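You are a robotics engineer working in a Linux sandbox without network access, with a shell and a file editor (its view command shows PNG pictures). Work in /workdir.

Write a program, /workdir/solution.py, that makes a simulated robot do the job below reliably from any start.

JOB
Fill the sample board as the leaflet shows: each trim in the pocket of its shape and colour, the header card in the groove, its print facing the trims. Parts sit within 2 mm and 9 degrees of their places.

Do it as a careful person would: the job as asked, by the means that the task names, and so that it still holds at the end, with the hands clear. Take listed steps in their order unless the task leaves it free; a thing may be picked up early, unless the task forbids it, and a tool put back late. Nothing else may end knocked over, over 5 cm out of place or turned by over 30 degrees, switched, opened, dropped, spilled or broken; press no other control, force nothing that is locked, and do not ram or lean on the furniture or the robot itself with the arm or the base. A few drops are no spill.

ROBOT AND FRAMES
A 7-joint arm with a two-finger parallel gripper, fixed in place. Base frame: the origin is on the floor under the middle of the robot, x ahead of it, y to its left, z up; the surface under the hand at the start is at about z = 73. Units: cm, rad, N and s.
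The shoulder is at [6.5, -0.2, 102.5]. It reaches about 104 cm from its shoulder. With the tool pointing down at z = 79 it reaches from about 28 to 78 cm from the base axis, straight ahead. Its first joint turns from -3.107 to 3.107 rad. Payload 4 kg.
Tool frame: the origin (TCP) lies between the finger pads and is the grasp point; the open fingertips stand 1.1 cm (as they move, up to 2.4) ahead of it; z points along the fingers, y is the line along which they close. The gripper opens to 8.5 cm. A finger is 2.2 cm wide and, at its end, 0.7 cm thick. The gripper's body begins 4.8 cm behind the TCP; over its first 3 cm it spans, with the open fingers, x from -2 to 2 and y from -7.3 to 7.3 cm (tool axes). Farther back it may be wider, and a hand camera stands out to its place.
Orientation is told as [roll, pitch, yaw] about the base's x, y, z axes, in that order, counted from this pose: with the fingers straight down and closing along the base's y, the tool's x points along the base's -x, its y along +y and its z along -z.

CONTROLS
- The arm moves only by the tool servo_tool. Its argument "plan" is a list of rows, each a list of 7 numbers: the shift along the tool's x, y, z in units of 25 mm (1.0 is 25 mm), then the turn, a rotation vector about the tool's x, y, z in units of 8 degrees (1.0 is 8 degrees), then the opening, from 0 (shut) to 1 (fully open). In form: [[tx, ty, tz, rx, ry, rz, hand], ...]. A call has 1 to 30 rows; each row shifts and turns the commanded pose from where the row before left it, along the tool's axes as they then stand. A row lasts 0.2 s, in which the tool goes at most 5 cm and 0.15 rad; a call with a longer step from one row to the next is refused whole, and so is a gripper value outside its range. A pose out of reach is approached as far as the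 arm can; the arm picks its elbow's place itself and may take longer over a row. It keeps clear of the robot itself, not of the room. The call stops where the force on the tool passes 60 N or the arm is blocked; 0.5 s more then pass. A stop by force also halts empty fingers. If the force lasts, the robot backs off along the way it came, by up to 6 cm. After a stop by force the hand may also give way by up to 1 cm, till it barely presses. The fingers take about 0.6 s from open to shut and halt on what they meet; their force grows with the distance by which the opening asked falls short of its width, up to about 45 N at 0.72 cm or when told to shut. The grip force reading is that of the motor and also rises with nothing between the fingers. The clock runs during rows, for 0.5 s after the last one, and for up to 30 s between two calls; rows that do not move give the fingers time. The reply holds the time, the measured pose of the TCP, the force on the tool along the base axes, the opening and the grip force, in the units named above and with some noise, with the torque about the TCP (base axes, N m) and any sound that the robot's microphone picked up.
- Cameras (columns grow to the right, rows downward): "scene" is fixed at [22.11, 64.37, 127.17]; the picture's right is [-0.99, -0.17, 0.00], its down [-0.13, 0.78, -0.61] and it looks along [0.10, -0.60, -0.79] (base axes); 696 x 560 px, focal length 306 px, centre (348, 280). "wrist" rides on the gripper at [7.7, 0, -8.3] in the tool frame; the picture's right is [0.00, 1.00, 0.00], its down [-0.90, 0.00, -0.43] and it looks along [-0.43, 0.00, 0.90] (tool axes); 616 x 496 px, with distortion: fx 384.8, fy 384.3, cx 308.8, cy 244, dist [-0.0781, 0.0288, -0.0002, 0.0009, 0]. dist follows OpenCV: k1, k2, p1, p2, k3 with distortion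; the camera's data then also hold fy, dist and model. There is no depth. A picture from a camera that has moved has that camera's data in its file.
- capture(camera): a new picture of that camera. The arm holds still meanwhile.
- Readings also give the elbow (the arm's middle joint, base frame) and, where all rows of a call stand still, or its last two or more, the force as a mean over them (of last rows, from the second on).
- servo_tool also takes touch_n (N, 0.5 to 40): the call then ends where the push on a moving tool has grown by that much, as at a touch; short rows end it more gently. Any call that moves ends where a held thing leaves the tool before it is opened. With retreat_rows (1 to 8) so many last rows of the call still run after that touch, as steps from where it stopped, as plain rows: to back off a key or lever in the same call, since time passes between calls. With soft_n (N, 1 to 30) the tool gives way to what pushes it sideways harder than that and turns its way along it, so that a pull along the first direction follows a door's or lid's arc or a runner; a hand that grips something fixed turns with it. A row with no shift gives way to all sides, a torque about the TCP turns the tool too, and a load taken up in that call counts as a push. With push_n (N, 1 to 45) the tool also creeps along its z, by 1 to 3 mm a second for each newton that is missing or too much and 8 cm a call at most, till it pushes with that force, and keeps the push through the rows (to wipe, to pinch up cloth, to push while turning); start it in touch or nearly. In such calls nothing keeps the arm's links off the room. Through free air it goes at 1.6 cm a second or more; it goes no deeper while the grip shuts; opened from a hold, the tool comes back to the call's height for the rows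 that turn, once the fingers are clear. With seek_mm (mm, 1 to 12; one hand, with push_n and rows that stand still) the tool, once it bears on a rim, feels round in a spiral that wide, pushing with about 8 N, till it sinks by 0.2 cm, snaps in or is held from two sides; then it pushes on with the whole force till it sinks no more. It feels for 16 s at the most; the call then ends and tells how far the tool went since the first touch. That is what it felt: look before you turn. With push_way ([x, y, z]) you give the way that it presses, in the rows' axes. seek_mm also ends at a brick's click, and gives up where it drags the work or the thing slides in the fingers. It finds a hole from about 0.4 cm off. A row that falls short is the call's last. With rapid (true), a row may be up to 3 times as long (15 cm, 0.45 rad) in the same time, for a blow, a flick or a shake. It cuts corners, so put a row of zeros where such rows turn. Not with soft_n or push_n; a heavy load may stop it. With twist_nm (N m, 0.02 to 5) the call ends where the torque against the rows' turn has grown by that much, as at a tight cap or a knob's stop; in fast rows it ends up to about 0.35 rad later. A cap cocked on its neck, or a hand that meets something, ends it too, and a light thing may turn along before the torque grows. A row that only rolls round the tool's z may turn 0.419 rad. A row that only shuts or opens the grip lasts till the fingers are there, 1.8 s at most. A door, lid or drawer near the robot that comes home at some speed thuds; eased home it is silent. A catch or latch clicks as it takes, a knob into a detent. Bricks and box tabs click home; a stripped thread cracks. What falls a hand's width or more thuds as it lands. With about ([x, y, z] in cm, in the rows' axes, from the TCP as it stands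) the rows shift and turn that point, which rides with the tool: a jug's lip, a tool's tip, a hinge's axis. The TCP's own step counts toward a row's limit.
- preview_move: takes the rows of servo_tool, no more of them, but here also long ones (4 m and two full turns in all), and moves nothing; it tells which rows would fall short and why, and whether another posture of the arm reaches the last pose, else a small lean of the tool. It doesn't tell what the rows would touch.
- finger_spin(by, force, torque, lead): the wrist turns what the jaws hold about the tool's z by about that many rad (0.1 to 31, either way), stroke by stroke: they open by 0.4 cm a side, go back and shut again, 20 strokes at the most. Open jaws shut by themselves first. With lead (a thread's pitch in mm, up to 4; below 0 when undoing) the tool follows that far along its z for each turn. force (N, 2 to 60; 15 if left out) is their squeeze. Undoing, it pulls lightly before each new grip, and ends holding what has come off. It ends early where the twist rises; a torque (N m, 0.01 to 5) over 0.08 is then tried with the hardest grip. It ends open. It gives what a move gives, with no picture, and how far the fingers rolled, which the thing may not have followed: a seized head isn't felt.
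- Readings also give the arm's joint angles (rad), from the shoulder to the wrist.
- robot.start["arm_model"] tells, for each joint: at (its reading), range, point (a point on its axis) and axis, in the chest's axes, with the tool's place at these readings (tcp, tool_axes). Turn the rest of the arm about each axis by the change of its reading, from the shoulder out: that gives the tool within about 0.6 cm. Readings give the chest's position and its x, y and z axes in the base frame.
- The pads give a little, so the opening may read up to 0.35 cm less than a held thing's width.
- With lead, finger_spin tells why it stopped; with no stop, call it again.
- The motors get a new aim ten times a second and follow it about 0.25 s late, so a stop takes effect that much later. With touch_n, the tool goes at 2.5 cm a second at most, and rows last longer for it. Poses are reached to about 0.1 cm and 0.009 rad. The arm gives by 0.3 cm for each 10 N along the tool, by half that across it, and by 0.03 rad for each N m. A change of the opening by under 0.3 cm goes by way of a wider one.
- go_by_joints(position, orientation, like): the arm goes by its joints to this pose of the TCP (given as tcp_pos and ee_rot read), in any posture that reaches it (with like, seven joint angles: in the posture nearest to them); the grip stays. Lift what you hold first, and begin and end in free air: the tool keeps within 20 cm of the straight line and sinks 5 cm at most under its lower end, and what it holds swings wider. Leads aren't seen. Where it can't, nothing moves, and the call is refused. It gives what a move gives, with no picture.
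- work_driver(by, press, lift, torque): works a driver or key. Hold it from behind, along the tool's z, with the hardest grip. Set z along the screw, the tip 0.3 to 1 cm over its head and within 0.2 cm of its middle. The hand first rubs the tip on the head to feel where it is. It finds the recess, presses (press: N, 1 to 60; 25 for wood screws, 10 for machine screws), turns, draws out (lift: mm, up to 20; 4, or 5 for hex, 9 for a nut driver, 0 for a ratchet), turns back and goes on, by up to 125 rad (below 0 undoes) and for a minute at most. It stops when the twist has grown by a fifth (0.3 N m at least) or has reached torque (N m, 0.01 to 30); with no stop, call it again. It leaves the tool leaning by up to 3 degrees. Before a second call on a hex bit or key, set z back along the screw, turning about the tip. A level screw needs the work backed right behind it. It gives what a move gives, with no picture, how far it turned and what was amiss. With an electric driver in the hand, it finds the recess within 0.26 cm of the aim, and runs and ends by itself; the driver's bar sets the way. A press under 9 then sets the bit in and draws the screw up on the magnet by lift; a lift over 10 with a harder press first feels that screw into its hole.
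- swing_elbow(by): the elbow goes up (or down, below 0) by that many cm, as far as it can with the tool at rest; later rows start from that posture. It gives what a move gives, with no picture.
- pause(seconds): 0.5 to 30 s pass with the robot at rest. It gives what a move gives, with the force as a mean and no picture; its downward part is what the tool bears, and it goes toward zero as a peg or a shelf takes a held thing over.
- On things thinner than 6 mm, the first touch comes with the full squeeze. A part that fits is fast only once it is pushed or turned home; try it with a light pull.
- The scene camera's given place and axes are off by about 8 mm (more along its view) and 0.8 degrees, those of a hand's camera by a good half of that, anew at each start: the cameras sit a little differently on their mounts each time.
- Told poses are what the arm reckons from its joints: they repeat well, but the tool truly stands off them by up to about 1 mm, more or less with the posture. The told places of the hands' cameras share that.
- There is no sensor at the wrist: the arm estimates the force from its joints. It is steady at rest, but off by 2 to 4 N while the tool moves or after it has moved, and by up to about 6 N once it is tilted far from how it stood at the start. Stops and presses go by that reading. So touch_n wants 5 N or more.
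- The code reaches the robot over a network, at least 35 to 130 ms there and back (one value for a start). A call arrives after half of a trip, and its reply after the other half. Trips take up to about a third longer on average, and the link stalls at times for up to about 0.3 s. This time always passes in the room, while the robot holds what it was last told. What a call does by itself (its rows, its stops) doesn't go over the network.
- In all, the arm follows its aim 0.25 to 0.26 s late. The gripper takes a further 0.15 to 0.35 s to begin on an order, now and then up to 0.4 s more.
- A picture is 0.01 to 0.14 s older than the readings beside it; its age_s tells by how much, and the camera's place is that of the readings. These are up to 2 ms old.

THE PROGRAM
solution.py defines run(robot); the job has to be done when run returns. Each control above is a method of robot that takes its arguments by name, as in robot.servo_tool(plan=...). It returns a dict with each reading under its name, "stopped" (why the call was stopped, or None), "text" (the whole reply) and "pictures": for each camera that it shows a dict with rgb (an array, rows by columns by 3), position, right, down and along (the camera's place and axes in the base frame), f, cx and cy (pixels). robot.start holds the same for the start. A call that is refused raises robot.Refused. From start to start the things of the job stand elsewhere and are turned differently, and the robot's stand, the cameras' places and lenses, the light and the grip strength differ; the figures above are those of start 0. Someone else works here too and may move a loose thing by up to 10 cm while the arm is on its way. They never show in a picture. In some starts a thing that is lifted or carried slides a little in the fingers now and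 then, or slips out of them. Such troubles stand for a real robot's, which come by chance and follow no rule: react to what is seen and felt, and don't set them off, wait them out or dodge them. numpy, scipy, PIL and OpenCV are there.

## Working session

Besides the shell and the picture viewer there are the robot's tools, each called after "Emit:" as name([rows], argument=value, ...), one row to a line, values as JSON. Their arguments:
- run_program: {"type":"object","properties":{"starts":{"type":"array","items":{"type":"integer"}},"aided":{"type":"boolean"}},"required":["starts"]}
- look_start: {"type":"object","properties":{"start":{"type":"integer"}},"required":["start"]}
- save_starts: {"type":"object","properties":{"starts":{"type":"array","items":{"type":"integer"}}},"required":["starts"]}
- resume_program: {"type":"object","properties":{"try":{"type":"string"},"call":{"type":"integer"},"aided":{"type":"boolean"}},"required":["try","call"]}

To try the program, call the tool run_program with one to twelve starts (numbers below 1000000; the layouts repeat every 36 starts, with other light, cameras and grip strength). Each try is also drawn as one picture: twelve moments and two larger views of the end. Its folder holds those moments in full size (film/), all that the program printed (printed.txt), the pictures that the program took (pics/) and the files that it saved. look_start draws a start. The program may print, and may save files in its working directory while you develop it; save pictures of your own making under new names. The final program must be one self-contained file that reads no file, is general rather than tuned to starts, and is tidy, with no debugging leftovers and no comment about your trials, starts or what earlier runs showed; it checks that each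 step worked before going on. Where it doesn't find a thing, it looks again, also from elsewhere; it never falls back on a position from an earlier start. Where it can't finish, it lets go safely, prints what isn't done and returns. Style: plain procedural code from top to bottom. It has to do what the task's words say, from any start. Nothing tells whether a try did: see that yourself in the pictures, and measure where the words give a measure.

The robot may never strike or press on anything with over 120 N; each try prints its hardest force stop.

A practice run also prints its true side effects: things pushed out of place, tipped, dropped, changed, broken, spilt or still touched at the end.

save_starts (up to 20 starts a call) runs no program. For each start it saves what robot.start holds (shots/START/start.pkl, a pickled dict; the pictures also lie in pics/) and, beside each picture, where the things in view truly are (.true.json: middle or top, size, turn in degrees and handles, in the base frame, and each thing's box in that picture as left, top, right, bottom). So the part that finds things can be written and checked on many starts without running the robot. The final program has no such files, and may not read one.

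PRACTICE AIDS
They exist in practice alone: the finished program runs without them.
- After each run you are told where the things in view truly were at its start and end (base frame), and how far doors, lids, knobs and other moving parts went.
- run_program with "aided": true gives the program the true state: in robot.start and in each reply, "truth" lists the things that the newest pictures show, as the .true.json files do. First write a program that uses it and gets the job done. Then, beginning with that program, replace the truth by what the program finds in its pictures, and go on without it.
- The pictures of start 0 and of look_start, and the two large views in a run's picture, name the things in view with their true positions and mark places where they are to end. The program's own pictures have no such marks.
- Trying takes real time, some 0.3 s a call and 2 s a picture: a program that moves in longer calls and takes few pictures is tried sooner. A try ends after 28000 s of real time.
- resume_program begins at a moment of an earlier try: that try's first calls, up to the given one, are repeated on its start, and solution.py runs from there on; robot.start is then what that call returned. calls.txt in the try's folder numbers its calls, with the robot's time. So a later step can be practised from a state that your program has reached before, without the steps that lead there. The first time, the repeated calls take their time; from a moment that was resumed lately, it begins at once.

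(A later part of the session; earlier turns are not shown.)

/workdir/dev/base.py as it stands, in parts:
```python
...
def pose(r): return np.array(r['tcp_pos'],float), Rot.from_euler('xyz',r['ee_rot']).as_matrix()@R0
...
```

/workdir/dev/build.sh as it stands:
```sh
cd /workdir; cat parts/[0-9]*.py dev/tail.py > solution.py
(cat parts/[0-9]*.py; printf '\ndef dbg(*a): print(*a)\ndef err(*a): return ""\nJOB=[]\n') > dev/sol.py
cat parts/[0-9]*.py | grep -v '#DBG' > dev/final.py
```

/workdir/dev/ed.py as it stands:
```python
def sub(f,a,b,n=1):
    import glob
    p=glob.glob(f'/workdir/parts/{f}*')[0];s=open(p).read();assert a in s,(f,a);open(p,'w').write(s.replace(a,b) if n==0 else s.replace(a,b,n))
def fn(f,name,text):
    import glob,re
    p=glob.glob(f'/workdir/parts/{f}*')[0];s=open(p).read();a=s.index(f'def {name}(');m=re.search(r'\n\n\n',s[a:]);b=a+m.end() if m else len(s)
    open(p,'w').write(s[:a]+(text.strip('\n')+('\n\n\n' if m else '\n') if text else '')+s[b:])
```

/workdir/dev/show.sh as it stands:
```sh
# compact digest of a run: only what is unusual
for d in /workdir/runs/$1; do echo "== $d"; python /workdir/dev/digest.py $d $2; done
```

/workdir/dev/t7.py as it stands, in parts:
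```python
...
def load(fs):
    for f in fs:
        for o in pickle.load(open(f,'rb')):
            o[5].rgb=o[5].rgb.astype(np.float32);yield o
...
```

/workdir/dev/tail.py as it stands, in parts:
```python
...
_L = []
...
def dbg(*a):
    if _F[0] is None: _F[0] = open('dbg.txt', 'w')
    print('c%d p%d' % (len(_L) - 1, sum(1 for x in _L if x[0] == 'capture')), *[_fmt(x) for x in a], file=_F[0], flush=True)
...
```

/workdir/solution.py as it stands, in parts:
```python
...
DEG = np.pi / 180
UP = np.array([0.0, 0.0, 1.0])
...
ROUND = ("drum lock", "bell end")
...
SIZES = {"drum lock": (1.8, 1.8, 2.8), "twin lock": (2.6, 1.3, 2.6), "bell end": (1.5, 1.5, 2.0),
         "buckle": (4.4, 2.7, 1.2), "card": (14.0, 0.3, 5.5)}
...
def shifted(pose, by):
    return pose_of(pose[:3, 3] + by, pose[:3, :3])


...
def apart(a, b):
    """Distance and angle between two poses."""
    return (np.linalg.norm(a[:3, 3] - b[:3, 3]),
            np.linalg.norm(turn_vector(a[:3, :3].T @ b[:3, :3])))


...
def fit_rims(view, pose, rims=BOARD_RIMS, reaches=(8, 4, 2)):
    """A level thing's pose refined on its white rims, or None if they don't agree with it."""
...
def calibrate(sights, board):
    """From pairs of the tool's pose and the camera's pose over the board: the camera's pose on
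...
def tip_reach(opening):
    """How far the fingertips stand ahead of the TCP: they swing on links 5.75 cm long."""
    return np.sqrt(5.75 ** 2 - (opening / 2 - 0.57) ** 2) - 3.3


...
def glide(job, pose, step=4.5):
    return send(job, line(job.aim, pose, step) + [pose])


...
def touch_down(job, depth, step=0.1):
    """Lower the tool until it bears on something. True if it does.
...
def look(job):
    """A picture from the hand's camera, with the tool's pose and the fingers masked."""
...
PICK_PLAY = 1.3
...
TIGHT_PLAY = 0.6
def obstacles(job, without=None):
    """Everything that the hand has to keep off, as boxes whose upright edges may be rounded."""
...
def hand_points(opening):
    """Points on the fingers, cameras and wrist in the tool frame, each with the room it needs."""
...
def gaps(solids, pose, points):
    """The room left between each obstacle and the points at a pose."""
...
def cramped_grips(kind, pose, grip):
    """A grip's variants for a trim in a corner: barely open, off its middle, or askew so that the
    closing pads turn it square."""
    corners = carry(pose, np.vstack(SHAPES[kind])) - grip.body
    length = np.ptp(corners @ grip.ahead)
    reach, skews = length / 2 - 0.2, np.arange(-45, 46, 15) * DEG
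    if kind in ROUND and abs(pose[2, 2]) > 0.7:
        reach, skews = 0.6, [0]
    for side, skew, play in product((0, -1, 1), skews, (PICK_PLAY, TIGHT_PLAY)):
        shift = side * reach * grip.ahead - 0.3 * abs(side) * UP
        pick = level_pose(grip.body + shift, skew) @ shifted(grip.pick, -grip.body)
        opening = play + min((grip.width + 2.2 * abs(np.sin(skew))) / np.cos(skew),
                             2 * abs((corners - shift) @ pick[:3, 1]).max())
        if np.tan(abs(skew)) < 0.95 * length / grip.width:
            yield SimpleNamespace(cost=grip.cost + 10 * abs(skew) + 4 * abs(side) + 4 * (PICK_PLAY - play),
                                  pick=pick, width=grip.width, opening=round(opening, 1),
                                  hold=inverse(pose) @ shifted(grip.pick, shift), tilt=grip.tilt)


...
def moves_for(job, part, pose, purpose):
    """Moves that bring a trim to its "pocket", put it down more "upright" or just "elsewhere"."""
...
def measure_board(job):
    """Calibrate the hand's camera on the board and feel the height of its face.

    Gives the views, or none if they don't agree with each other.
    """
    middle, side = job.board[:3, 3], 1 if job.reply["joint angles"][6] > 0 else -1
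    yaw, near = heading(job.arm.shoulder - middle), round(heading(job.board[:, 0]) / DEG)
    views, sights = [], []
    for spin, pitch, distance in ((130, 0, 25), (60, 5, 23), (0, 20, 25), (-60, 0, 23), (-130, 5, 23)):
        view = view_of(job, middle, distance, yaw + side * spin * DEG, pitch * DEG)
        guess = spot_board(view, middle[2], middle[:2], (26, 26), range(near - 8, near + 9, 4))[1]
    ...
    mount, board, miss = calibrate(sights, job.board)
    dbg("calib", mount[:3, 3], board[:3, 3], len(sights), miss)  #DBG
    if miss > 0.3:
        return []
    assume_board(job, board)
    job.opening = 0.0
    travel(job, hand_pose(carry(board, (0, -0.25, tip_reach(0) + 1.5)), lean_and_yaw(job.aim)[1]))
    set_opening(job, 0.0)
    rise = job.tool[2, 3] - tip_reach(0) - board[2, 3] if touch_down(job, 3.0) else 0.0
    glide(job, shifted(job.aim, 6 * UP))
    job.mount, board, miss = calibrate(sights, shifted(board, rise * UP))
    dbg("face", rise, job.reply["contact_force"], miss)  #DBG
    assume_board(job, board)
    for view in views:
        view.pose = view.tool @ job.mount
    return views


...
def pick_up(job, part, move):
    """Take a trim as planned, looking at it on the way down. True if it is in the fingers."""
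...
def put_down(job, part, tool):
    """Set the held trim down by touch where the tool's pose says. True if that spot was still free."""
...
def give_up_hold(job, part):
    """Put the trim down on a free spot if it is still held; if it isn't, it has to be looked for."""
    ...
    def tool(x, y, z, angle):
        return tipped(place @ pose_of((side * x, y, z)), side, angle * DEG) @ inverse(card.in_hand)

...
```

```bash
cd /workdir/dev && sh show.sh '019_start*' | cut -c1-200 | head -130;  grep -m1 "^c.* card" ../runs/019_start18/dbg.txt
```

```text
== /workdir/runs/019_start18
c76 p26 PLAN blue drum lock 140.800 [25.811 1.469 -1.379] 1.000 (True 1.769 1.800 0.000)
    (cut short)
c92 p31 PLAN red twin lock 167.300 [-33.587 -4.707 -1.832] 1.000 (False 18.542 1.300 -5.000)
    c107 p36 inspect [0.08 0. 0.] [-0. -0. 1.] err [-2.1 -6.15 0.62] tilt 90
    c119 p42 inspect [0.468 0.559 0.573 0.927 0.888 0.894] [0. 1. 0.] err [0. -0.13 -0.03] tilt 90
c119 p42 PLAN red twin lock 226.300 [-38.448 -2.108 -1.182] 0.000 None
    (cut short)
c276 p87 holder card 0.984 [0.066 -0.007 -0.001] 
    c295 p91 groove card [0.872 0.496 0.355] [0.031 0.007 0.] [-0.14 0.102 0.]
clean blocks 18 last c312 p97 board ([-0.084 -0.023 -0.006] 0
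== /workdir/runs/019_start21
c34 p14 PLAN red drum lock 66.300 [13.878 -15.364 -1.8] 1.000 (True 1.113 1.800 0.000)
    c36 p15 see 0.000 [0. 0.] 55.000 err [-1.77 5.67 -0.03] tilt 0
c44 p19 PLAN red drum lock 90.900 [19.163 -18.121 -1.877] 0.999 (True 1.601 1.800 0.000)
    c55 p22 sunk [-0.02 -0.03 0.205] [-0.5, -0.9, 2.1]
    c58 p22 sunk again [0.01 -0.01 -0.055] [-2.9, -1.2, 4.6]
c61 p23 PLAN yellow drum lock 126.400 [6.975 -17.939 -1.777] 1.000 (True 1.065 1.800 0.000)
    c66 p25 see 0.475 [-0.067 0.011] 0.000 err [-0.02 0.06 -0.03] tilt 0
c131 p43 PLAN green twin lock 239.300 [-32.082 15.577 -1.829] 1.000 (True 2.814 1.300 5.000)
    c136 p45 see 0.545 [0.041 -0.094] 6.284 err [0.03 -0.09 -0.03] tilt 0
c292 p90 holder card 0.975 [0.026 0.122 -0.005] err [0.01 0.02 0.01] tilt 0
    c310 p94 groove card [0.861 0.418 0.382] [0.022 0.013 -0.] [-0.263 -0.019 -0.]
clean blocks 15 last c315 p96 board ([-0.043  0.058  0.017] -
== /workdir/runs/019_start23
c2 p1 find 0.842 [43. 30.6 74.8]
    c22 p8 STOP None 9.911 0.088 [-0.5, -2.5, 1.4] 8.520 [-1.789, -0.138, -2.896, 2.159, -0.201, 0.424, 0.279]
c49 p18 PLAN yellow drum lock 99.800 [-33.826 -4.599 -1.697] 1.000 (False 12.693 1.800 -15.000)
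    c51 p19 see 0.000 [0. 0.] 63.000 err [7.15 -4.83 0.05] tilt 0
c67 p23 PLAN green drum lock 149.400 [29.126 10.871 -1.697] 1.000 (True 1.270 1.800 0.000)
    c69 p24 see 0.992 [0.143 -0.259] 10.000 err [-0.08 -0.24 0.05] tilt 0
    c78 p26 sunk [0.071 0.045 0.15] [-0.6, -1.5, 4.1]
    c81 p26 sunk again [0.011 0.075 0.17] [0.2, 1.0, 2.8]
c84 p27 PLAN blue drum lock 184.400 [20.85 10.496 -1.296] 1.000 (True 1.164 1.800 0.000)
    c95 p30 sunk [0.054 0.012 0.211] [0.3, 2.7, 3.1]
    c98 p30 sunk again [0.004 -0.018 0.111] [0.4, 1.5, 3.5]
c101 p31 PLAN red twin lock 215.500 [-3.081 19.244 -1.667] 1.000 (True 1.528 2.600 15.000)
    c112 p34 sunk [0.034 0.087 0.246] [-1.0, -1.0, 3.1]
    c115 p34 sunk again [-0.016 0.007 0.226] [-0.1, -1.1, 3.1]
    c116 p35 low err [0.02 0.04 0.07] tilt 0
    c121 p36 sunk [-0.008 0.011 0.498] [-1.3, -1.4, 1.1]
    c125 p36 sunk again [-0.068 -0.039 0.208] [-0.7, -0.7, 2.6]
c128 p37 PLAN yellow twin lock 267.800 [-9.379 19.33 -1.649] 1.000 (True 1.640 2.600 15.000)
    c139 p40 sunk [0.029 0.027 0.238] [1.2, -2.3, 1.2]
    c142 p40 sunk again [0.019 0.017 0.238] [0.0, 0.1, 2.1]
    c143 p41 low err [-0.07 0.05 0.09] tilt 0
    c148 p42 sunk [-0.002 0.03 0.247] [0.9, 0.3, 3.2]
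    c152 p42 sunk again [0.008 -0.02 0.247] [0.3, 0.2, 2.2]
    c153 p43 low err [0.01 0.1 0.11] tilt 0
c166 p47 PLAN yellow twin lock 344.100 [-20.489 0.316 -1.173] 1.000 (True 1.000 2.600 0.000)
    c177 p50 sunk [0.047 0.052 0.436] [0.5, 0.8, 2.8]
    c180 p50 sunk again [-0.053 -0.068 0.566] [0.8, 1.3, 1.5]
    c181 p51 low err [0.04 0.03 0.07] tilt 0
    c186 p52 sunk [0.025 0.049 0.175] [-0.5, 0.1, 2.9]
    c190 p52 sunk again [0.045 -0.001 0.175] [1.9, 1.7, 1.2]
c207 p57 PLAN blue twin lock 422.600 [20.923 -15.503 -1.672] 1.000 (True 1.005 2.600 0.000)
    c218 p60 sunk [0.078 0.04 0.392] [-0.9, 0.0, 2.3]
    c221 p60 sunk again [-0.032 -0.03 0.102] [1.2, -0.3, 0.8]
c224 p61 PLAN red bell end 455.100 [6.73 -17.324 -1.696] 1.000 (True 1.264 1.500 0.000)
    c235 p64 sunk [0.053 0.002 0.137] [0.2, -0.2, 2.6]
    c238 p64 sunk again [0.013 -0.018 0.137] [-0.6, 0.6, 1.5]
c241 p65 PLAN yellow bell end 486.600 [-17.639 4.586 -1.251] 1.000 (True 1.451 1.500 0.000)
    c252 p68 sunk [0.031 0.04 0.132] [-0.2, 1.9, 4.5]
    c255 p68 sunk again [0.031 0.05 0.122] [-1.9, -1.6, 2.0]
c258 p69 PLAN green bell end 521.000 [-33.136 -11.242 -1.672] 1.000 (True 1.261 1.500 0.000)
    c269 p72 sunk [0.023 0.018 0.144] [-0.9, 1.5, 3.9]
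    c272 p72 sunk again [0.013 0.048 0.144] [-0.3, -0.2, 2.0]
c289 p77 PLAN red buckle 574.800 [22.786 4.416 -1.289] 1.000 (True 1.140 4.400 0.000)
    c300 p80 sunk [0.08 0.07 0.194] [-0.4, -0.8, 3.6]
    c303 p80 sunk again [0.06 0. 0.194] [0.5, 1.3, 1.8]
c325 p87 PLAN yellow buckle 652.800 [-20.628 10.789 -1.257] 1.000 (True 2.679 2.700 0.000)
    c336 p90 sunk [-0.02 0.059 0.62] [-1.5, 0.0, 2.1]
    c339 p90 sunk again [0.09 -0.071 0.21] [-1.1, -0.4, 2.8]
c367 p100 PLAN blue buckle 737.200 [27.029 18.6 -1.61] 1.000 (True 2.741 2.700 10.000)
    c378 p103 sunk [0.081 -0.006 0.229] [-0.5, -2.0, 5.5]
    c381 p103 sunk again [0.021 -0.076 0.219] [-0.4, -0.6, 3.3]
c387 p105 holder card 0.955 [0.022 0.075 -0.02] 
    c397 p107 board None
    c397 p107 on rail 0.219 [-1.0, -0.8, 3.0] -0.500
    c407 p109 groove card [0.949 0.438 0.398] [-0.031 0.001 -0.001] [0.015 -0.01 0.]
clean blocks 6 last c413 p111 board ([-0.035 -0.075  0.028] 
c34 p14 card [ 62.304 -17.323  73.718] 0.510 {'left tray': array([-20.6 ,   2.09]), 'right tray': array([20.94,  2.09]), 'label box': array([-37.705,   4.923]), 'shirts': array([45.255,  1.501]), 'leaflet': array([ 0.911, 20.662]), 'holder': array([ 2.939, 15.802])}
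```

```bash
cd /workdir/dev; grep -A7 -m1 "PLAN red twin" ../runs/019_start18/dbg.txt | cut -c1-200; echo; head -8 ../runs/019_start23/dbg.txt | cut -c1-220; grep " board " ../runs/019_start23/dbg.txt | cut -d' ' -f2,4- | tr '\n' ';'; python - <<'E'
import pickle
for r,rg in (('019_start18',range(95,103)),('019_start23',range(0,19))):
  L=pickle.load(open(f'/workdir/runs/{r}/log.pkl','rb'));print()
  for i in rg:
    n,kw,r=L[i]
    if n!='capture':print(i,len(kw.get('plan',[])),kw.get('touch_n'),r.get('tcp_pos'),r.get('contact_force'),r.get('opening'),str(r.get('stopped'))[:50],r.get('joint angles'),r.get('elbow'))
    else: print(i,[(t['name'],t['centre'],t['yaw']) for t in r.get('truth') or [] if t['name'] in('sample board',)])
E
grep -h " face" ../runs/019*/dbg.txt
```

```text
c92 p31 PLAN red twin lock 167.300 [-33.587  -4.707  -1.832] 1.000 (False 18.542 1.300 -5.000)
c94 p32 see 1.000 [-0.011  0.005] 0.130 err [ 0.   -0.05 -0.08] tilt 0
c97 p33 see 0.993 [-0.009 -0.028] 0.455 err [-0.01 -0.08 -0.08] tilt 0
c98 p33 closed 0.000 [-0.6, 1.0, -1.8]
c107 p36 seat? red twin lock 0.000 [0. 0.] 0.000
c107 p36 seat? red twin lock 0.000 [0. 0.] 0.000
c107 p36 seat? red twin lock 0.000 [0. 0.] 0.000
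c107 p36 inspect [0.08 0.   0.  ] [-0. -0.  1.] err [-2.1  -6.15  0.62] tilt 90

c2 p1 find 0.842 [43.  30.6 74.8]
c12 p6 calib [ 7.789 -0.008 -8.278] [43.309 30.479 74.8  ] 5 0.052
c15 p6 STOP stopped in row 19: the force on the tool changed by as much  1.466 0.002 [-1.0, 0.7, 2.0] 0.000 [0.105, 1.051, -1.03, 1.71, 1.049, 1.031, 1.436]
c16 p6 STOP stopped in row 5: the force on the tool changed by as much a 1.562 0.002 [0.0, 0.4, 2.3] 0.000 [0.106, 1.051, -1.03, 1.71, 1.049, 1.031, 1.438]
c17 p6 face 0.048 [-1.0, 0.7, 0.3] 0.052
c22 p8 STOP None 9.911 0.088 [-0.5, -2.5, 1.4] 8.520 [-1.789, -0.138, -2.896, 2.159, -0.201, 0.424, 0.279]
c35 p14 card [51.743 41.733 73.848] 0.536 {'left tray': array([-20.81,   1.94]), 'right tray': array([19.75,  1.9 ]), 'label box': array([-37.751,   4.651]), 'shirts': array([44.94,  1.54]), 'leaflet': array([-0.16, 21.5
c35 p14 spot red bell end 4 -6.019 0.936 [35.318 13.354 73.048] 1.000 True
p17 ([-0.148 -0.006 -0.128] 0.087);p18 ([-0.02   0.026  0.024] -0.025);p22 ([ 0.018 -0.008 -0.014] -0.140);p23 ([ 0.001 -0.013  0.015] 0.071);p26 ([-0.025  0.038 -0.067] 0.110);p27 ([-0.011  0.017  0.065] -0.090);p30 ([ 0.036  0.042 -0.026] -0.032);p31 ([-0.046 -0.051 -0.002] -0.092);p34 ([-0.07  -0.017 -0.073] 0.005);p36 ([-0.042 -0.04   0.028] 0.402);p37 ([-0.096 -0.024  0.027] 0.304);p40 ([-0.02   0.017 -0.047] -0.061);p42 ([-0.028 -0.003  0.011] 0.035);p50 ([ 0.01  -0.127  0.04 ] 0.053);p52 ([-0.006  0.054  0.002] 0.027);p53 ([-0.024 -0.063  0.027] -0.064);p56 ([ 0.019  0.043 -0.019] 0.101);p57 ([-0.012  0.029  0.01 ] -0.048);p60 ([ 0.039 -0.001  0.016] -0.007);p61 ([-0.061 -0.033  0.008] -0.381);p64 ([-0.066 -0.086 -0.053] -0.034);p65 ([-0.046 -0.02   0.008] 0.183);p68 ([-0.01   0.028  0.006] -0.022);p69 ([-0.005  0.016  0.014] -0.001);p72 ([ 0.026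  0.03  -0.016] 0.137);p73 ([ 0.012 -0.008  0.016] 0.005);p76 ([ 0.018  0.019 -0.001] -0.088);p77 ([0.025 0.001 0.018] -0.028);p80 ([-0.06  -0.089 -0.043] 0.022);p81 ([-0.033 -0.007  0.001] 0.164);p90 ([ 0.064 -0.019 -0.047] -0.282);p91 ([-0.03   0.005  0.013] 0.095);p99 ([ 0.009  0.007 -0.029] -0.004);p100 ([0.011 0.022 0.026] -0.071);p103 ([ 0.047  0.005 -0.039] -0.113);p104 ([-0.018 -0.008  0.028] 0.134);p107 None;p110 ([-0.036 -0.01   0.046] -0.005);p111 ([-0.035 -0.075  0.028] 0.090);
95 2 None [41.48, 19.49, 79.97] [-0.7, 1.1, -1.8] 5.25 None [0.871, 0.604, 0.541, 2.079, -0.656, 0.543, -2.244] [22.0, 18.11, 136.9]
96 9 8 [41.46, 19.53, 76.4] [-1.0, 0.6, -1.2] 5.25 None [0.805, 0.679, 0.445, 2.094, -0.747, 0.443, -2.164] [24.91, 18.71, 135.1]
97 []
98 3 None [41.45, 19.53, 76.39] [-0.6, 1.0, -1.8] 0.0 None [0.801, 0.677, 0.443, 2.094, -0.745, 0.442, -2.159] [24.91, 18.71, 135.1]
99 3 None [41.45, 19.53, 76.39] [-0.6, 0.8, -1.5] 5.25 None [0.801, 0.677, 0.443, 2.094, -0.745, 0.442, -2.159] [24.91, 18.71, 135.1]
100 3 None [41.46, 19.55, 79.94] [-1.0, -0.2, 0.6] 5.25 None [0.845, 0.599, 0.511, 2.08, -0.651, 0.534, -2.239] [22.38, 17.5, 137.1]
101 30 None [42.77, 21.79, 86.99] [-0.8, 0.5, 0.0] 8.5 None [0.332, 0.51, -0.281, 1.838, 0.187, 0.812, 0.265] [25.5, 6.08, 139.32]
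102 7 None [42.87, 22.09, 87.63] [-0.9, 0.7, -1.4] 8.5 None [0.244, 0.527, -0.415, 1.812, 0.267, 0.855, 0.665] [26.49, 4.5, 139.01]

0 0 None [44.45, 11.65, 101.88] [0.0, 0.0, 0.0] 8.52 None [-0.269, 0.344, -0.764, 1.637, 0.25, 1.262, 2.601] [19.1, -4.29, 142.19]
1 26 None [40.62, 28.53, 105.0] [-1.1, -2.6, -0.1] 8.52 None [0.206, 0.084, -0.511, 1.868, 0.065, 0.764, -0.049] [9.3, 0.1, 144.39]
2 []
3 25 None [43.02, 27.57, 89.07] [0.9, -0.1, 3.8] 8.52 None [0.628, 0.524, -0.012, 1.695, 0.005, 0.923, -2.218] [23.31, 11.9, 138.91]
4 []
5 16 None [44.0, 30.21, 87.4] [-1.4, -0.3, -0.4] 8.52 None [0.546, 0.59, -0.262, 1.669, 0.288, 0.88, -1.3] [26.19, 11.59, 137.5]
6 []
7 15 None [41.44, 29.34, 89.3] [1.1, -0.6, -2.2] 8.52 None [0.274, 0.415, -0.546, 2.051, 0.578, 0.436, -0.548] [22.2, 3.89, 141.12]
8 []
9 15 None [42.64, 32.77, 87.27] [-0.4, 1.8, 0.9] 8.52 None [0.227, 0.785, -0.866, 1.585, 0.651, 1.082, 0.471] [34.81, 5.89, 132.6]
10 []
11 16 None [41.95, 30.81, 87.38] [-0.2, 0.6, 1.5] 8.52 None [0.047, 0.948, -1.187, 1.581, 0.822, 1.257, 1.59] [39.8, 0.7, 127.49]
12 []
13 7 None [43.12, 30.3, 78.7] [-1.4, 2.3, 0.5] 0.0 None [0.096, 1.031, -1.054, 1.705, 1.026, 1.058, 1.45] [41.7, 2.6, 124.61]
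14 3 None [43.12, 30.3, 78.7] [-1.5, 1.5, 0.8] 0.0 None [0.096, 1.031, -1.054, 1.705, 1.026, 1.058, 1.45] [41.7, 2.6, 124.61]
15 30 8 [43.17, 30.31, 77.27] [-1.0, 0.7, 2.0] 0.0 stopped in row 19: the force on the tool changed b [0.105, 1.051, -1.03, 1.71, 1.049, 1.031, 1.436] [42.1, 3.0, 123.81]
16 16 8 [43.18, 30.31, 77.27] [0.0, 0.4, 2.3] 0.0 stopped in row 5: the force on the tool changed by [0.106, 1.051, -1.03, 1.71, 1.049, 1.031, 1.438] [42.11, 2.99, 123.9]
17 3 None [43.13, 30.26, 83.28] [-1.0, 0.7, 0.3] 0.0 None [0.075, 0.958, -1.103, 1.672, 0.941, 1.129, 1.508] [40.11, 1.7, 127.11]
18 25 None [32.23, 20.11, 95.27] [-0.7, -0.1, 0.6] 8.52 None [-0.476, -0.122, -0.998, 2.365, -0.361, 0.426, 0.415] [0.59, 1.89, 144.19]
c18 p6 face -0.082 [0.2, 0.4, -0.6] 0.041
c18 p6 face -0.032 [-0.5, 0.4, 1.2] 0.025
c17 p6 face 0.048 [-1.0, 0.7, 0.3] 0.052
```

```bash
cd /workdir/dev && cat > e.py <<'E'
from ed import *
sub('70','''    rise = job.tool[2, 3] - tip_reach(0) - board[2, 3] if touch_down(job, 3.0) else 0.0
    glide(job, shifted(job.aim, 6 * UP))
    job.mount, board, miss = calibrate(sights, shifted(board, rise * UP))
    dbg("face", rise, job.reply["contact_force"], miss)  #DBG
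''','''    touched = touch_down(job, 3.0)
    close = look(job)
    glide(job, shifted(job.aim, 6 * UP))
    board[2, 3] = close.tool[2, 3] - tip_reach(0)
    mount, board, _ = calibrate(sights, board)
    close.pose = close.tool @ mount
    seen = fit_rims(close, board, reaches=(14, 7, 3, 2))
    dbg("face", board[2, 3] - 74.8, _, None if seen is None else seen[:3, 3] - board[:3, 3])  #DBG
    if not touched or seen is None:
        return []
    job.mount = shifted(mount, (seen[2, 3] - board[2, 3]) * UP)
''')
sub('70','''    """Calibrate the hand's camera on the board and feel the height of its face.
''','''    """Calibrate the hand's camera on the board, at last with the fingertips on its face.
''')
sub('60','''        if np.tan(abs(skew)) < 0.95 * length / grip.width:
            yield SimpleNamespace(cost=grip.cost + 10 * abs(skew) + 4 * abs(side) + 4 * (PICK_PLAY - play),
                                  pick=pick, width=grip.width, opening=round(opening, 1),
''','''        risk = 45 * skew ** 2 + abs(side) * (4 + 40 * abs(skew)) + 4 * (PICK_PLAY - play)
        risk = FORCE(risk, grip, side, skew, play)  #DBG
        if np.tan(abs(skew)) < 0.95 * length / grip.width:
            yield SimpleNamespace(cost=grip.cost + risk, pick=pick, width=grip.width, opening=round(opening, 1),
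''')
E
python e.py; echo 'def FORCE(risk, *a): return risk' >> tail.py; sed -i 's/\\nJOB=\[\]/\\nJOB=[]\\ndef FORCE(r,*a): return r/' build.sh; sh build.sh
cat > t32.py <<'E'
import pickle,glob,numpy as np,re,sys
for d in sorted(glob.glob('/workdir/runs/'+sys.argv[1])):
    L=pickle.load(open(d+'/log.pkl','rb'));J=np.array([r['joint angles'] for n,kw,r in L if n=='servo_tool']);t=open(d+'/dbg.txt').read()
    z=np.array([float(m.split()[-1]) for m in re.findall(r'sunk \[([^\]]*)\]',t)] or [0])
    print(d[14:],'short',t.count('STOP None'),'j2min %.2f j3 %.2f j5 %.2f j6 %.2f..%.2f j7 %.2f'%(J[:,1].min(),abs(J[:,2]).max(),abs(J[:,4]).max(),J[:,5].min(),J[:,5].max(),abs(J[:,6]).max()),'sunk',np.percentile(z,[10,50,90]).round(2),'rubs',t.count('rubbed'))
E
python t32.py '01[2389]*'
cat > exp2.py <<'E'

# ---- experiment: forced grip variants
WANT = {}
def FORCE(risk, grip, side, skew, play):
    if not WANT: return risk
    ok = (side == WANT['side'] and abs(abs(skew) / DEG - WANT['skew']) < 1 and play == TIGHT_PLAY and grip.width == WANT['width']
          and abs(np.arcsin(grip.pick[2, 0]) / DEG - WANT['pitch']) < 1)
    return (-3 * grip.pick[2, 3] * WANT['high'] * 4 if ok else np.inf)
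def fill_board(job):
    global BUDGET
    BUDGET = 2000
    rng = _RNG[0]
    for rep in range(3):
        for part in job.parts[:-1]:
            if part.pose is None or part.pose[2, 2] < 0.99: continue
            if rep == 2 and part.kind in ROUND: continue
            for _ in range(8):
                WANT.update(side=int(rng.choice([-1, 1] if part.kind in ROUND else [-1, 0, 1])), pitch=int(rng.choice([-15, 0, 15, 35, 55])),
                            width=SIZES[part.kind][int(rng.random() < .6)], high=int(rng.random() < .5))
                WANT['skew'] = 0 if part.kind in ROUND else int(rng.choice([0, 0, 15, 30] if WANT['side'] else [15, 30, 45]))
                moves = moves_for(job, part, part.pose, "elsewhere")
                if moves and gaps(obstacles(job, part), moves[0].pick, hand_points(moves[0].opening)).min() > 0: break
            else: continue
            move = moves[0]; n = len(_L); ok = pick_up(job, part, move)
            closed = [x[2]['opening'] for x in _L[n:] if x[0] == 'servo_tool' and x[1]['plan'][0][6] == 0][:1]
            put = ok and put_down(job, part, move.put)
            if ok and not put: give_up_hold(job, part)
            dbg('EXP', part.kind, WANT, closed, ok, put, None if part.pose is None else (part.pose[2, 2], *apart(part.pose, move.goal)))
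E
cat exp2.py >> ../solution.py
```

```text
012_start0 short 0 j2min 0.06 j3 1.11 j5 0.96 j6 0.12..1.44 j7 2.26 sunk [-0.03  0.01  0.02] rubs 0
012_start1 short 0 j2min 0.12 j3 1.01 j5 0.89 j6 0.23..1.42 j7 2.55 sunk [-0.02  0.01  0.03] rubs 0
012_start13 short 0 j2min 0.26 j3 1.29 j5 1.09 j6 0.42..1.48 j7 2.44 sunk [-0.02 -0.01  0.01] rubs 0
012_start2 short 0 j2min 0.02 j3 1.12 j5 0.95 j6 0.38..1.44 j7 2.51 sunk [-0.02  0.01  0.05] rubs 0
012_start4 short 0 j2min 0.09 j3 1.68 j5 1.61 j6 0.39..1.72 j7 2.75 sunk [-0.04  0.01  0.27] rubs 3
012_start5 short 0 j2min 0.21 j3 1.00 j5 0.90 j6 0.22..1.38 j7 2.63 sunk [-0.05  0.02  0.08] rubs 1
013_start11 short 0 j2min -0.19 j3 1.68 j5 1.56 j6 0.18..1.78 j7 2.87 sunk [-0.02  0.02  0.03] rubs 0
013_start12 short 0 j2min -0.18 j3 1.61 j5 1.27 j6 0.38..1.81 j7 3.01 sunk [-0.03  0.    0.03] rubs 0
013_start15 short 0 j2min -0.31 j3 1.51 j5 1.06 j6 0.17..1.43 j7 2.52 sunk [-0.04  0.01  0.06] rubs 1
013_start16 short 0 j2min -0.10 j3 1.81 j5 1.59 j6 0.28..1.78 j7 3.04 sunk [-0.03 -0.01  0.03] rubs 1
013_start6 short 0 j2min 0.03 j3 1.62 j5 1.62 j6 0.39..1.60 j7 3.00 sunk [-0.04  0.    0.19] rubs 2
013_start8 short 0 j2min -0.08 j3 1.74 j5 1.71 j6 0.36..1.71 j7 3.02 sunk [-0.02  0.01  0.06] rubs 1
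018_start15 short 0 j2min -0.31 j3 1.36 j5 1.17 j6 0.13..1.39 j7 2.29 sunk [-0.02  0.01  0.03] rubs 0
018_start18 short 0 j2min -0.19 j3 1.25 j5 1.12 j6 0.32..1.33 j7 2.57 sunk [-0.02  0.    0.04] rubs 0
018_start19 short 0 j2min 0.09 j3 1.99 j5 1.47 j6 0.27..1.71 j7 3.02 sunk [-0.03 -0.01  0.02] rubs 0
018_start20 short 0 j2min -0.22 j3 1.04 j5 0.70 j6 0.22..1.28 j7 2.39 sunk [-0.02  0.    0.05] rubs 0
018_start21 short 0 j2min 0.08 j3 0.83 j5 0.77 j6 0.37..1.30 j7 2.57 sunk [-0.02  0.02  0.03] rubs 0
018_start23 short 1 j2min -1.93 j3 3.05 j5 2.01 j6 0.35..1.94 j7 3.06 sunk [-0.12  0.15  0.2 ] rubs 5
019_start18 short 0 j2min -0.23 j3 1.01 j5 0.79 j6 0.20..1.23 j7 2.30 sunk [-0.01  0.01  0.03] rubs 0
019_start21 short 0 j2min 0.07 j3 1.23 j5 1.13 j6 0.26..1.48 j7 2.75 sunk [-0.04  0.01  0.1 ] rubs 1
019_start23 short 1 j2min -1.72 j3 2.96 j5 1.33 j6 0.42..1.53 j7 3.07 sunk [0.1  0.18 0.44] rubs 15
```

Emit:
run_program(starts=[19,20,4,6], aided=true)

```text
start 19: the program ran to its end; ended at 1056 s after 385 calls; force stops 0; side effects: none; picture: runs/020_start19/film.png
truly, at the start (base frame, cm): red buckle middle [47.7, 23.6, 74.0], turned 29.0 degrees; yellow buckle middle [6.1, 48.3, 73.6], turned -113.0 degrees; green buckle middle [18.4, 55.4, 74.0], turned -151.0 degrees; blue buckle middle [44.5, 8.0, 73.6], turned 180.0 degrees; red bell end middle [37.0, 12.3, 74.0], turned 131.0 degrees; yellow bell end middle [14.3, 35.1, 74.0], turned -9.0 degrees; green bell end middle [20.1, 29.3, 74.0], turned 140.0 degrees; blue bell end middle [57.8, 31.5, 74.4], turned 142.0 degrees; red twin lock middle [29.4, 56.1, 74.7], turned -53.0 degrees; yellow twin lock middle [36.5, 76.2, 74.3], turned 121.0 degrees; green twin lock middle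 [9.8, 38.0, 74.3], turned -94.0 degrees; blue twin lock middle [57.8, 17.8, 74.3], turned 172.0 degrees; red drum lock middle [67.0, 33.0, 74.4], turned -174.0 degrees; yellow drum lock middle [24.8, 22.8, 74.4], turned 172.0 degrees; green drum lock middle [52.0, 18.2, 74.8], turned -151.0 degrees; blue drum lock middle [39.5, 55.6, 74.4], turned -36.0 degrees
truly, at the end (base frame, cm): green buckle middle [19.4, 51.9, 74.0], turned -32.0 degrees; blue buckle middle [44.5, 8.0, 73.6], turned 180.0 degrees; red bell end middle [37.0, 12.3, 74.0], turned 131.0 degrees; yellow bell end middle [14.3, 35.1, 74.0], turned -9.0 degrees; green bell end middle [20.1, 29.3, 74.0], turned 140.0 degrees; red twin lock middle [26.8, 57.9, 74.7], turned 130.0 degrees; yellow twin lock middle [36.5, 76.2, 74.3], turned 121.0 degrees; green twin lock middle [30.5, 23.5, 74.3], turned -34.0 degrees; yellow drum lock middle [19.9, 34.3, 74.4], turned -151.0 degrees; blue drum lock middle [26.1, 27.8, 74.4], turned -93.0 degrees; header card middle [49.0, 44.7, 76.5], turned -49.0 degrees; black trim tray middle [23.7, 54.8, 73.5], turned -49.0 degrees; address label middle [10.1, 64.6, 80.5], turned -45.0 degrees; label feeder middle [12.8, 67.2, 76.7], turned -45.0 degrees; sample board middle [36.3, 37.7, 74.2], turned -45.0 degrees; sample board leaflet middle [56.6, 58.6, 86.3], turned -47.0 degrees
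Not done: the red drum lock is not in its place.
Not done: the yellow drum lock is not in its place.
Not done: the green drum lock is not in its place.
Not done: the blue drum lock is not in its place.
Not done: the red twin lock is not in its place.
Not done: the yellow twin lock is not in its place.
Not done: the green twin lock is not in its place.
Not done: the blue twin lock is not in its place.
Not done: the red bell end is not in its place.
Not done: the yellow bell end is not in its place.
Not done: the green bell end is not in its place.
Not done: the blue bell end is not in its place.
Not done: the red buckle is not in its place.
Not done: the yellow buckle is not in its place.
Not done: the green buckle is not in its place.
Not done: the blue buckle is not in its place.
Not done: the header card is not in its place.
real 1330 cpu 510

start 20: the program ran to its end; ended at 1173 s after 432 calls; force stops 0; side effects: none; picture: runs/020_start20/film.png
truly, at the start (base frame, cm): red buckle middle [66.9, -44.9, 73.6], turned 54.0 degrees; yellow buckle middle [56.2, 6.2, 74.0], turned -28.0 degrees; green buckle middle [70.7, 13.3, 73.6], turned -135.0 degrees; blue buckle middle [46.6, -38.4, 74.0], turned -90.0 degrees; red bell end middle [31.2, -22.5, 74.0], turned -112.0 degrees; yellow bell end middle [29.9, 5.1, 74.0], turned 89.0 degrees; green bell end middle [39.7, 15.1, 74.0], turned -13.0 degrees; blue bell end middle [59.5, -25.8, 74.0], turned -79.0 degrees; red twin lock middle [48.9, 4.0, 74.7], turned 139.0 degrees; yellow twin lock middle [33.9, -7.6, 74.3], turned -163.0 degrees; green twin lock middle [39.5, 3.1, 74.7], turned -144.0 degrees; blue twin lock middle [51.7, -31.4, 74.7], turned 157.0 degrees; red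 drum lock middle [33.6, -39.0, 74.4], turned 60.0 degrees; yellow drum lock middle [33.5, -2.2, 74.4], turned 51.0 degrees; green drum lock middle [30.0, -30.6, 74.4], turned -65.0 degrees; blue drum lock middle [39.0, -37.0, 74.8], turned -67.0 degrees
truly, at the end (base frame, cm): red buckle middle [66.9, -44.9, 73.6], turned 54.0 degrees; yellow buckle middle [54.3, 5.6, 74.0], turned 27.0 degrees; green buckle middle [70.7, 13.3, 73.6], turned -135.0 degrees; blue buckle middle [47.5, -35.2, 74.0], turned -33.0 degrees; red bell end middle [33.2, -20.2, 74.0], turned -112.0 degrees; yellow bell end middle [29.9, 5.1, 74.0], turned 89.0 degrees; green bell end middle [39.7, 15.1, 74.0], turned -13.0 degrees; blue bell end middle [59.5, -25.8, 74.0], turned -79.0 degrees; red twin lock middle [49.3, 6.6, 74.7], turned 153.0 degrees; yellow twin lock middle [33.2, -5.0, 74.3], turned 4.0 degrees; green twin lock middle [39.4, 3.1, 74.7], turned -144.0 degrees; blue twin lock middle [52.7, -35.9, 74.7], turned 157.0 degrees; red drum lock middle [57.3, -35.3, 74.8], turned 31.0 degrees; yellow drum lock middle [43.2, 6.5, 74.8], turned 21.0 degrees; green drum lock middle [33.1, -14.1, 74.4], turned 116.0 degrees; blue drum lock middle [41.3, -35.5, 74.8], turned 178.0 degrees
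Not done: the red drum lock is not in its place.
Not done: the yellow drum lock is not in its place.
Not done: the green drum lock is not in its place.
Not done: the blue drum lock is not in its place.
Not done: the red twin lock is not in its place.
Not done: the yellow twin lock is not in its place.
Not done: the green twin lock is not in its place.
Not done: the blue twin lock is not in its place.
Not done: the red bell end is not in its place.
Not done: the yellow bell end is not in its place.
Not done: the green bell end is not in its place.
Not done: the blue bell end is not in its place.
Not done: the red buckle is not in its place.
Not done: the yellow buckle is not in its place.
Not done: the green buckle is not in its place.
Not done: the blue buckle is not in its place.
Not done: the header card is not in its place.
real 1328 cpu 455

start 4: the program ran to its end; ended at 1118 s after 400 calls; force stops 0; side effects: none; picture: runs/020_start4/film.png
truly, at the start (base frame, cm): red buckle middle [38.8, 21.3, 73.6], turned -30.0 degrees; yellow buckle middle [45.3, 60.5, 73.6], turned 104.0 degrees; green buckle middle [27.4, 55.2, 74.0], turned 6.0 degrees; blue buckle middle [67.2, 28.5, 74.0], turned 49.0 degrees; red bell end middle [54.6, 7.4, 74.0], turned -18.0 degrees; yellow bell end middle [22.0, 32.7, 74.0], turned 12.0 degrees; red twin lock middle [16.8, 57.3, 74.3], turned -148.0 degrees; yellow twin lock middle [30.4, 68.9, 74.3], turned 142.0 degrees; green twin lock middle [14.2, 42.7, 74.3], turned -55.0 degrees; blue twin lock middle [44.1, 11.8, 74.3], turned 62.0 degrees; red drum lock middle [23.5, 37.8, 74.4], turned -138.0 degrees; yellow drum lock middle [27.5, 26.9, 74.4], turned -47.0 degrees; green drum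 lock middle [79.6, 30.0, 74.4], turned -69.0 degrees; blue drum lock middle [63.7, 42.0, 74.4], turned 96.0 degrees; header card middle [54.1, 48.5, 76.5], turned -41.0 degrees; black trim tray middle [59.3, 24.2, 73.5], turned -45.0 degrees
truly, at the end (base frame, cm): red buckle middle [35.5, 25.6, 73.6], turned -18.0 degrees; blue buckle middle [65.5, 30.3, 74.0], turned -67.0 degrees; red bell end middle [54.6, 7.4, 74.0], turned -18.0 degrees; blue bell end middle [73.2, 32.5, 74.0], turned 138.0 degrees; green twin lock middle [22.2, 31.1, 74.3], turned 175.0 degrees; blue twin lock middle [27.0, 34.2, 74.3], turned 61.0 degrees; yellow drum lock middle [53.8, 18.7, 74.8], turned -75.0 degrees; green drum lock middle [79.6, 30.0, 74.4], turned -69.0 degrees; blue drum lock middle [61.0, 25.7, 74.8], turned -78.0 degrees; header card middle [54.1, 48.5, 76.5], turned -41.0 degrees; black trim tray middle [59.3, 24.2, 73.5], turned -45.0 degrees; card holder middle [54.1, 48.5, 73.9], turned -41.0 degrees; folded teal t-shirt middle [76.1, 7.1, 76.1], turned -44.0 degrees; sample board middle [43.3, 37.7, 74.2], turned -45.0 degrees; folded teal t-shirt middle [75.7, 7.2, 74.0], turned -46.0 degrees; sample board leaflet middle [65.3, 59.7, 86.3], turned -45.0 degrees
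Not done: the red drum lock is not in its place.
Not done: the yellow drum lock is not in its place.
Not done: the green drum lock is not in its place.
Not done: the blue drum lock is not in its place.
Not done: the red twin lock is not in its place.
Not done: the yellow twin lock is not in its place.
Not done: the green twin lock is not in its place.
Not done: the blue twin lock is not in its place.
Not done: the red bell end is not in its place.
Not done: the yellow bell end is not in its place.
Not done: the green bell end is not in its place.
Not done: the blue bell end is not in its place.
Not done: the red buckle is not in its place.
Not done: the yellow buckle is not in its place.
Not done: the green buckle is not in its place.
Not done: the blue buckle is not in its place.
Not done: the header card is not in its place.
real 1291 cpu 456

start 6: the program ran to its end; ended at 1231 s after 506 calls; force stops 0; side effects: none; picture: runs/020_start6/film.png
truly, at the start (base frame, cm): red buckle middle [47.7, 9.7, 73.6], turned -15.0 degrees; yellow buckle middle [25.6, 44.8, 74.0], turned -152.0 degrees; green buckle middle [24.1, 31.7, 73.6], turned -5.0 degrees; blue buckle middle [61.4, 22.5, 74.0], turned -111.0 degrees; red bell end middle [64.9, 32.5, 74.4], turned -24.0 degrees; yellow bell end middle [10.3, 49.2, 74.0], turned -99.0 degrees; green bell end middle [20.5, 41.3, 74.0], turned -163.0 degrees; blue bell end middle [52.2, 4.2, 74.0], turned -149.0 degrees; red twin lock middle [16.4, 38.2, 74.3], turned 137.0 degrees; yellow twin lock middle [45.0, 61.0, 74.3], turned 59.0 degrees; green twin lock middle [23.1, 52.3, 74.7], turned -130.0 degrees; blue twin lock middle [58.8, 26.6, 74.7], turned -41.0 degrees; red drum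 lock middle [73.1, 24.9, 74.4], turned 78.0 degrees; yellow drum lock middle [43.4, 55.4, 74.4], turned 82.0 degrees; green drum lock middle [61.5, 39.3, 74.4], turned -34.0 degrees; blue drum lock middle [69.4, 35.6, 74.4], turned 40.0 degrees
truly, at the end (base frame, cm): red buckle middle [47.7, 9.7, 73.6], turned -15.0 degrees; yellow buckle middle [25.7, 44.9, 74.0], turned -152.0 degrees; green buckle middle [27.0, 34.0, 73.6], turned 55.0 degrees; blue buckle middle [60.9, 25.6, 74.0], turned 128.0 degrees; red bell end middle [65.4, 30.0, 74.4], turned -24.0 degrees; yellow bell end middle [10.3, 49.2, 74.0], turned -99.0 degrees; green bell end middle [20.5, 41.3, 74.0], turned -163.0 degrees; blue bell end middle [52.2, 4.2, 74.0], turned -149.0 degrees; red twin lock middle [35.5, 25.6, 74.3], turned 47.0 degrees; yellow twin lock middle [31.2, 29.9, 74.3], turned 150.0 degrees; green twin lock middle [27.1, 51.2, 74.7], turned -178.0 degrees; blue twin lock middle [40.4, 21.7, 74.3], turned 31.0 degrees; red drum lock middle [55.4, 20.1, 74.8], turned -100.0 degrees; yellow drum lock middle [35.9, 59.8, 74.8], turned 171.0 degrees; green drum lock middle [31.6, 55.6, 74.8], turned 87.0 degrees; blue drum lock middle [32.8, 22.0, 74.4], turned -50.0 degrees
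Not done: the red drum lock is not in its place.
Not done: the yellow drum lock is not in its place.
Not done: the green drum lock is not in its place.
Not done: the blue drum lock is not in its place.
Not done: the red twin lock is not in its place.
Not done: the yellow twin lock is not in its place.
Not done: the green twin lock is not in its place.
Not done: the blue twin lock is not in its place.
Not done: the red bell end is not in its place.
Not done: the yellow bell end is not in its place.
Not done: the green bell end is not in its place.
Not done: the blue bell end is not in its place.
Not done: the red buckle is not in its place.
Not done: the yellow buckle is not in its place.
Not done: the green buckle is not in its place.
Not done: the blue buckle is not in its place.
Not done: the header card is not in its place.
real 1394 cpu 491
```

```bash
cd /workdir/dev; grep -h " face" ../runs/020*/dbg.txt; grep -h EXP ../runs/020*/dbg.txt | cut -d' ' -f4- | sed "s/[{}',:]//g; s/side /s/; s/pitch /p/; s/width /w/; s/high /h/; s/skew /k/; s/True True/ok/; s/ lock//" | sort
```

```text
c18 p7 face -0.072 0.044 [0.044 0.009 0.008]
c19 p7 face -0.052 0.029 [ 0.     0.022 -0.023]
c18 p7 face -0.042 0.055 [ 0.007 -0.004  0.027]
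c18 p7 face -0.052 0.046 [ 0.003 -0.003 -0.005]
bell end s-1 p-15 w1.5 h1 k0 [1.32] ok (1.000 0.047 0.524)
bell end s-1 p0 w1.5 h1 k0 [1.4] ok (1.000 0.107 0.007)
bell end s-1 p35 w1.5 h1 k0 [1.32] ok (1.000 0.101 0.000)
bell end s-1 p55 w1.5 h0 k0 [1.35] ok (1.000 0.109 0.007)
bell end s1 p0 w1.5 h1 k0 [1.41] ok (1.000 0.089 0.000)
bell end s1 p15 w1.5 h0 k0 [1.35] ok (1.000 0.206 0.000)
buckle s-1 p-15 w2.7 h0 k0 [2.73] ok (1.000 0.072 0.005)
buckle s-1 p-15 w2.7 h0 k15 [2.76] ok (1.000 0.193 3.088)
buckle s-1 p-15 w4.4 h0 k0 [4.4] ok (0.000 1.879 2.896)
buckle s-1 p-15 w4.4 h1 k30 [0.0] False False (1.000 1.363 1.133)
buckle s-1 p0 w2.7 h1 k15 [3.04] ok (1.000 0.395 0.273)
buckle s-1 p0 w4.4 h0 k30 [5.16] ok (1.000 0.148 2.615)
buckle s-1 p0 w4.4 h1 k0 [4.39] ok (1.000 0.035 0.000)
buckle s-1 p0 w4.4 h1 k0 [4.41] ok (1.000 0.042 0.010)
buckle s-1 p35 w2.7 h1 k15 [2.89] ok (1.000 0.473 0.256)
buckle s-1 p35 w2.7 h1 k30 [0.0] False False (1.000 1.177 2.080)
buckle s-1 p35 w2.7 h1 k30 [0.0] False False (1.000 1.639 0.802)
buckle s-1 p35 w4.4 h1 k0 [4.39] ok (1.000 0.008 0.015)
buckle s-1 p35 w4.4 h1 k0 [4.39] ok (1.000 0.070 0.007)
buckle s0 p-15 w2.7 h0 k30 [2.75] True False None
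buckle s0 p-15 w2.7 h1 k45 [0.0] False False (1.000 3.026 2.629)
buckle s0 p0 w2.7 h1 k30 [2.73] ok (1.000 0.224 3.135)
buckle s0 p15 w2.7 h0 k30 [2.81] ok (1.000 0.437 3.068)
buckle s0 p35 w2.7 h0 k30 [2.89] ok (1.000 0.119 2.951)
buckle s0 p35 w2.7 h1 k45 [0.0] False False (1.000 0.557 0.270)
buckle s0 p55 w2.7 h1 k15 [2.89] ok (0.988 0.093 0.257)
buckle s1 p-15 w4.4 h1 k30 [0.0] False False (1.000 6.613 3.138)
buckle s1 p0 w2.7 h1 k15 [2.76] ok (1.000 0.347 0.052)
buckle s1 p15 w2.7 h0 k15 [2.73] ok (1.000 0.306 0.010)
buckle s1 p15 w4.4 h0 k0 [4.39] ok (1.000 0.102 0.002)
buckle s1 p15 w4.4 h0 k0 [4.41] ok (1.000 0.080 0.001)
buckle s1 p35 w2.7 h1 k0 [2.67] ok (1.000 0.032 0.004)
drum s-1 p-15 w1.8 h1 k0 [1.79] ok (1.000 0.142 0.017)
drum s-1 p0 w1.8 h0 k0 [1.79] ok (1.000 0.041 0.002)
drum s-1 p0 w1.8 h0 k0 [1.81] ok (1.000 0.077 0.051)
drum s-1 p0 w1.8 h1 k0 [1.76] ok (1.000 0.035 0.054)
drum s-1 p0 w1.8 h1 k0 [1.77] ok (1.000 0.059 0.044)
drum s-1 p15 w1.8 h0 k0 [1.77] ok (1.000 0.026 3.142)
drum s-1 p15 w1.8 h0 k0 [1.8] ok (1.000 0.048 0.035)
drum s-1 p15 w1.8 h1 k0 [] False False (1.000 3.019 0.698)
drum s-1 p35 w1.8 h1 k0 [1.77] ok (1.000 0.058 0.000)
drum s-1 p55 w1.8 h0 k0 [1.77] ok (1.000 0.091 3.072)
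drum s-1 p55 w1.8 h1 k0 [1.76] ok (1.000 0.122 0.002)
drum s1 p-15 w1.8 h0 k0 [1.77] ok (1.000 0.121 0.070)
drum s1 p-15 w1.8 h0 k0 [1.8] ok (1.000 0.096 0.003)
drum s1 p-15 w1.8 h1 k0 [1.76] ok (1.000 0.033 0.041)
drum s1 p-15 w1.8 h1 k0 [1.77] ok (1.000 0.128 0.038)
drum s1 p0 w1.8 h0 k0 [1.77] ok (1.000 0.121 0.052)
drum s1 p0 w1.8 h0 k0 [1.81] ok (1.000 0.068 0.101)
drum s1 p0 w1.8 h0 k0 [] False False (1.000 27.441 1.187)
drum s1 p0 w1.8 h1 k0 [1.81] ok (1.000 0.062 0.017)
drum s1 p15 w1.8 h0 k0 [] False False (1.000 19.128 1.204)
drum s1 p15 w1.8 h1 k0 [1.79] ok (1.000 0.030 0.035)
drum s1 p35 w1.8 h0 k0 [1.8] ok (1.000 0.056 0.087)
drum s1 p35 w1.8 h0 k0 [1.8] ok (1.000 0.209 0.015)
drum s1 p35 w1.8 h1 k0 [1.79] ok (1.000 0.014 3.089)
drum s1 p35 w1.8 h1 k0 [1.8] ok (1.000 0.145 0.004)
drum s1 p55 w1.8 h0 k0 [1.76] ok (1.000 0.084 0.035)
drum s1 p55 w1.8 h0 k0 [1.77] ok (1.000 0.153 3.124)
drum s1 p55 w1.8 h1 k0 [1.76] ok (1.000 0.225 3.124)
twin s-1 p-15 w1.3 h0 k0 [1.27] ok (1.000 0.056 0.010)
twin s-1 p-15 w1.3 h0 k0 [1.32] ok (1.000 0.075 0.008)
twin s-1 p0 w1.3 h0 k0 [1.27] ok (1.000 0.043 3.140)
twin s-1 p0 w2.6 h0 k0 [2.61] ok (1.000 0.059 0.005)
twin s-1 p0 w2.6 h1 k0 [2.59] ok (1.000 0.101 0.006)
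twin s-1 p0 w2.6 h1 k15 [2.83] ok (1.000 0.052 0.245)
twin s-1 p15 w1.3 h0 k30 [1.33] ok (1.000 0.473 0.017)
twin s-1 p15 w2.6 h1 k15 [2.85] ok (1.000 0.090 0.253)
twin s-1 p35 w1.3 h1 k30 [1.32] ok (1.000 0.419 0.069)
twin s-1 p35 w2.6 h0 k15 [2.83] ok (1.000 0.145 0.225)
twin s0 p0 w1.3 h0 k15 [1.32] ok (1.000 1.376 0.009)
twin s0 p0 w1.3 h0 k45 [2.73] ok (1.000 0.087 0.741)
twin s0 p15 w1.3 h1 k45 [2.71] ok (1.000 0.054 0.756)
twin s0 p15 w1.3 h1 k45 [2.73] ok (1.000 1.590 0.002)
twin s0 p15 w2.6 h1 k15 [2.83] ok (1.000 0.078 0.225)
twin s0 p35 w1.3 h0 k45 [2.73] ok (1.000 0.030 0.771)
twin s0 p35 w2.6 h1 k15 [2.83] ok (1.000 0.138 0.249)
twin s1 p-15 w1.3 h0 k30 [1.32] ok (1.000 0.741 0.058)
twin s1 p-15 w1.3 h1 k30 [1.32] ok (1.000 0.704 3.085)
twin s1 p-15 w2.6 h0 k15 [2.85] ok (1.000 0.080 2.895)
twin s1 p-15 w2.6 h1 k0 [2.59] ok (1.000 0.051 0.012)
twin s1 p0 w1.3 h0 k0 [1.27] True False None
twin s1 p0 w1.3 h0 k0 [1.29] ok (1.000 0.067 0.005)
twin s1 p0 w2.6 h0 k15 [2.85] ok (1.000 0.053 0.263)
twin s1 p15 w2.6 h0 k0 [2.6] ok (1.000 0.080 0.003)
twin s1 p35 w1.3 h1 k0 [1.32] ok (1.000 0.053 3.133)
twin s1 p35 w1.3 h1 k30 [1.29] ok (1.000 0.206 0.012)
twin s1 p35 w1.3 h1 k30 [1.32] ok (1.000 0.377 0.020)
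```

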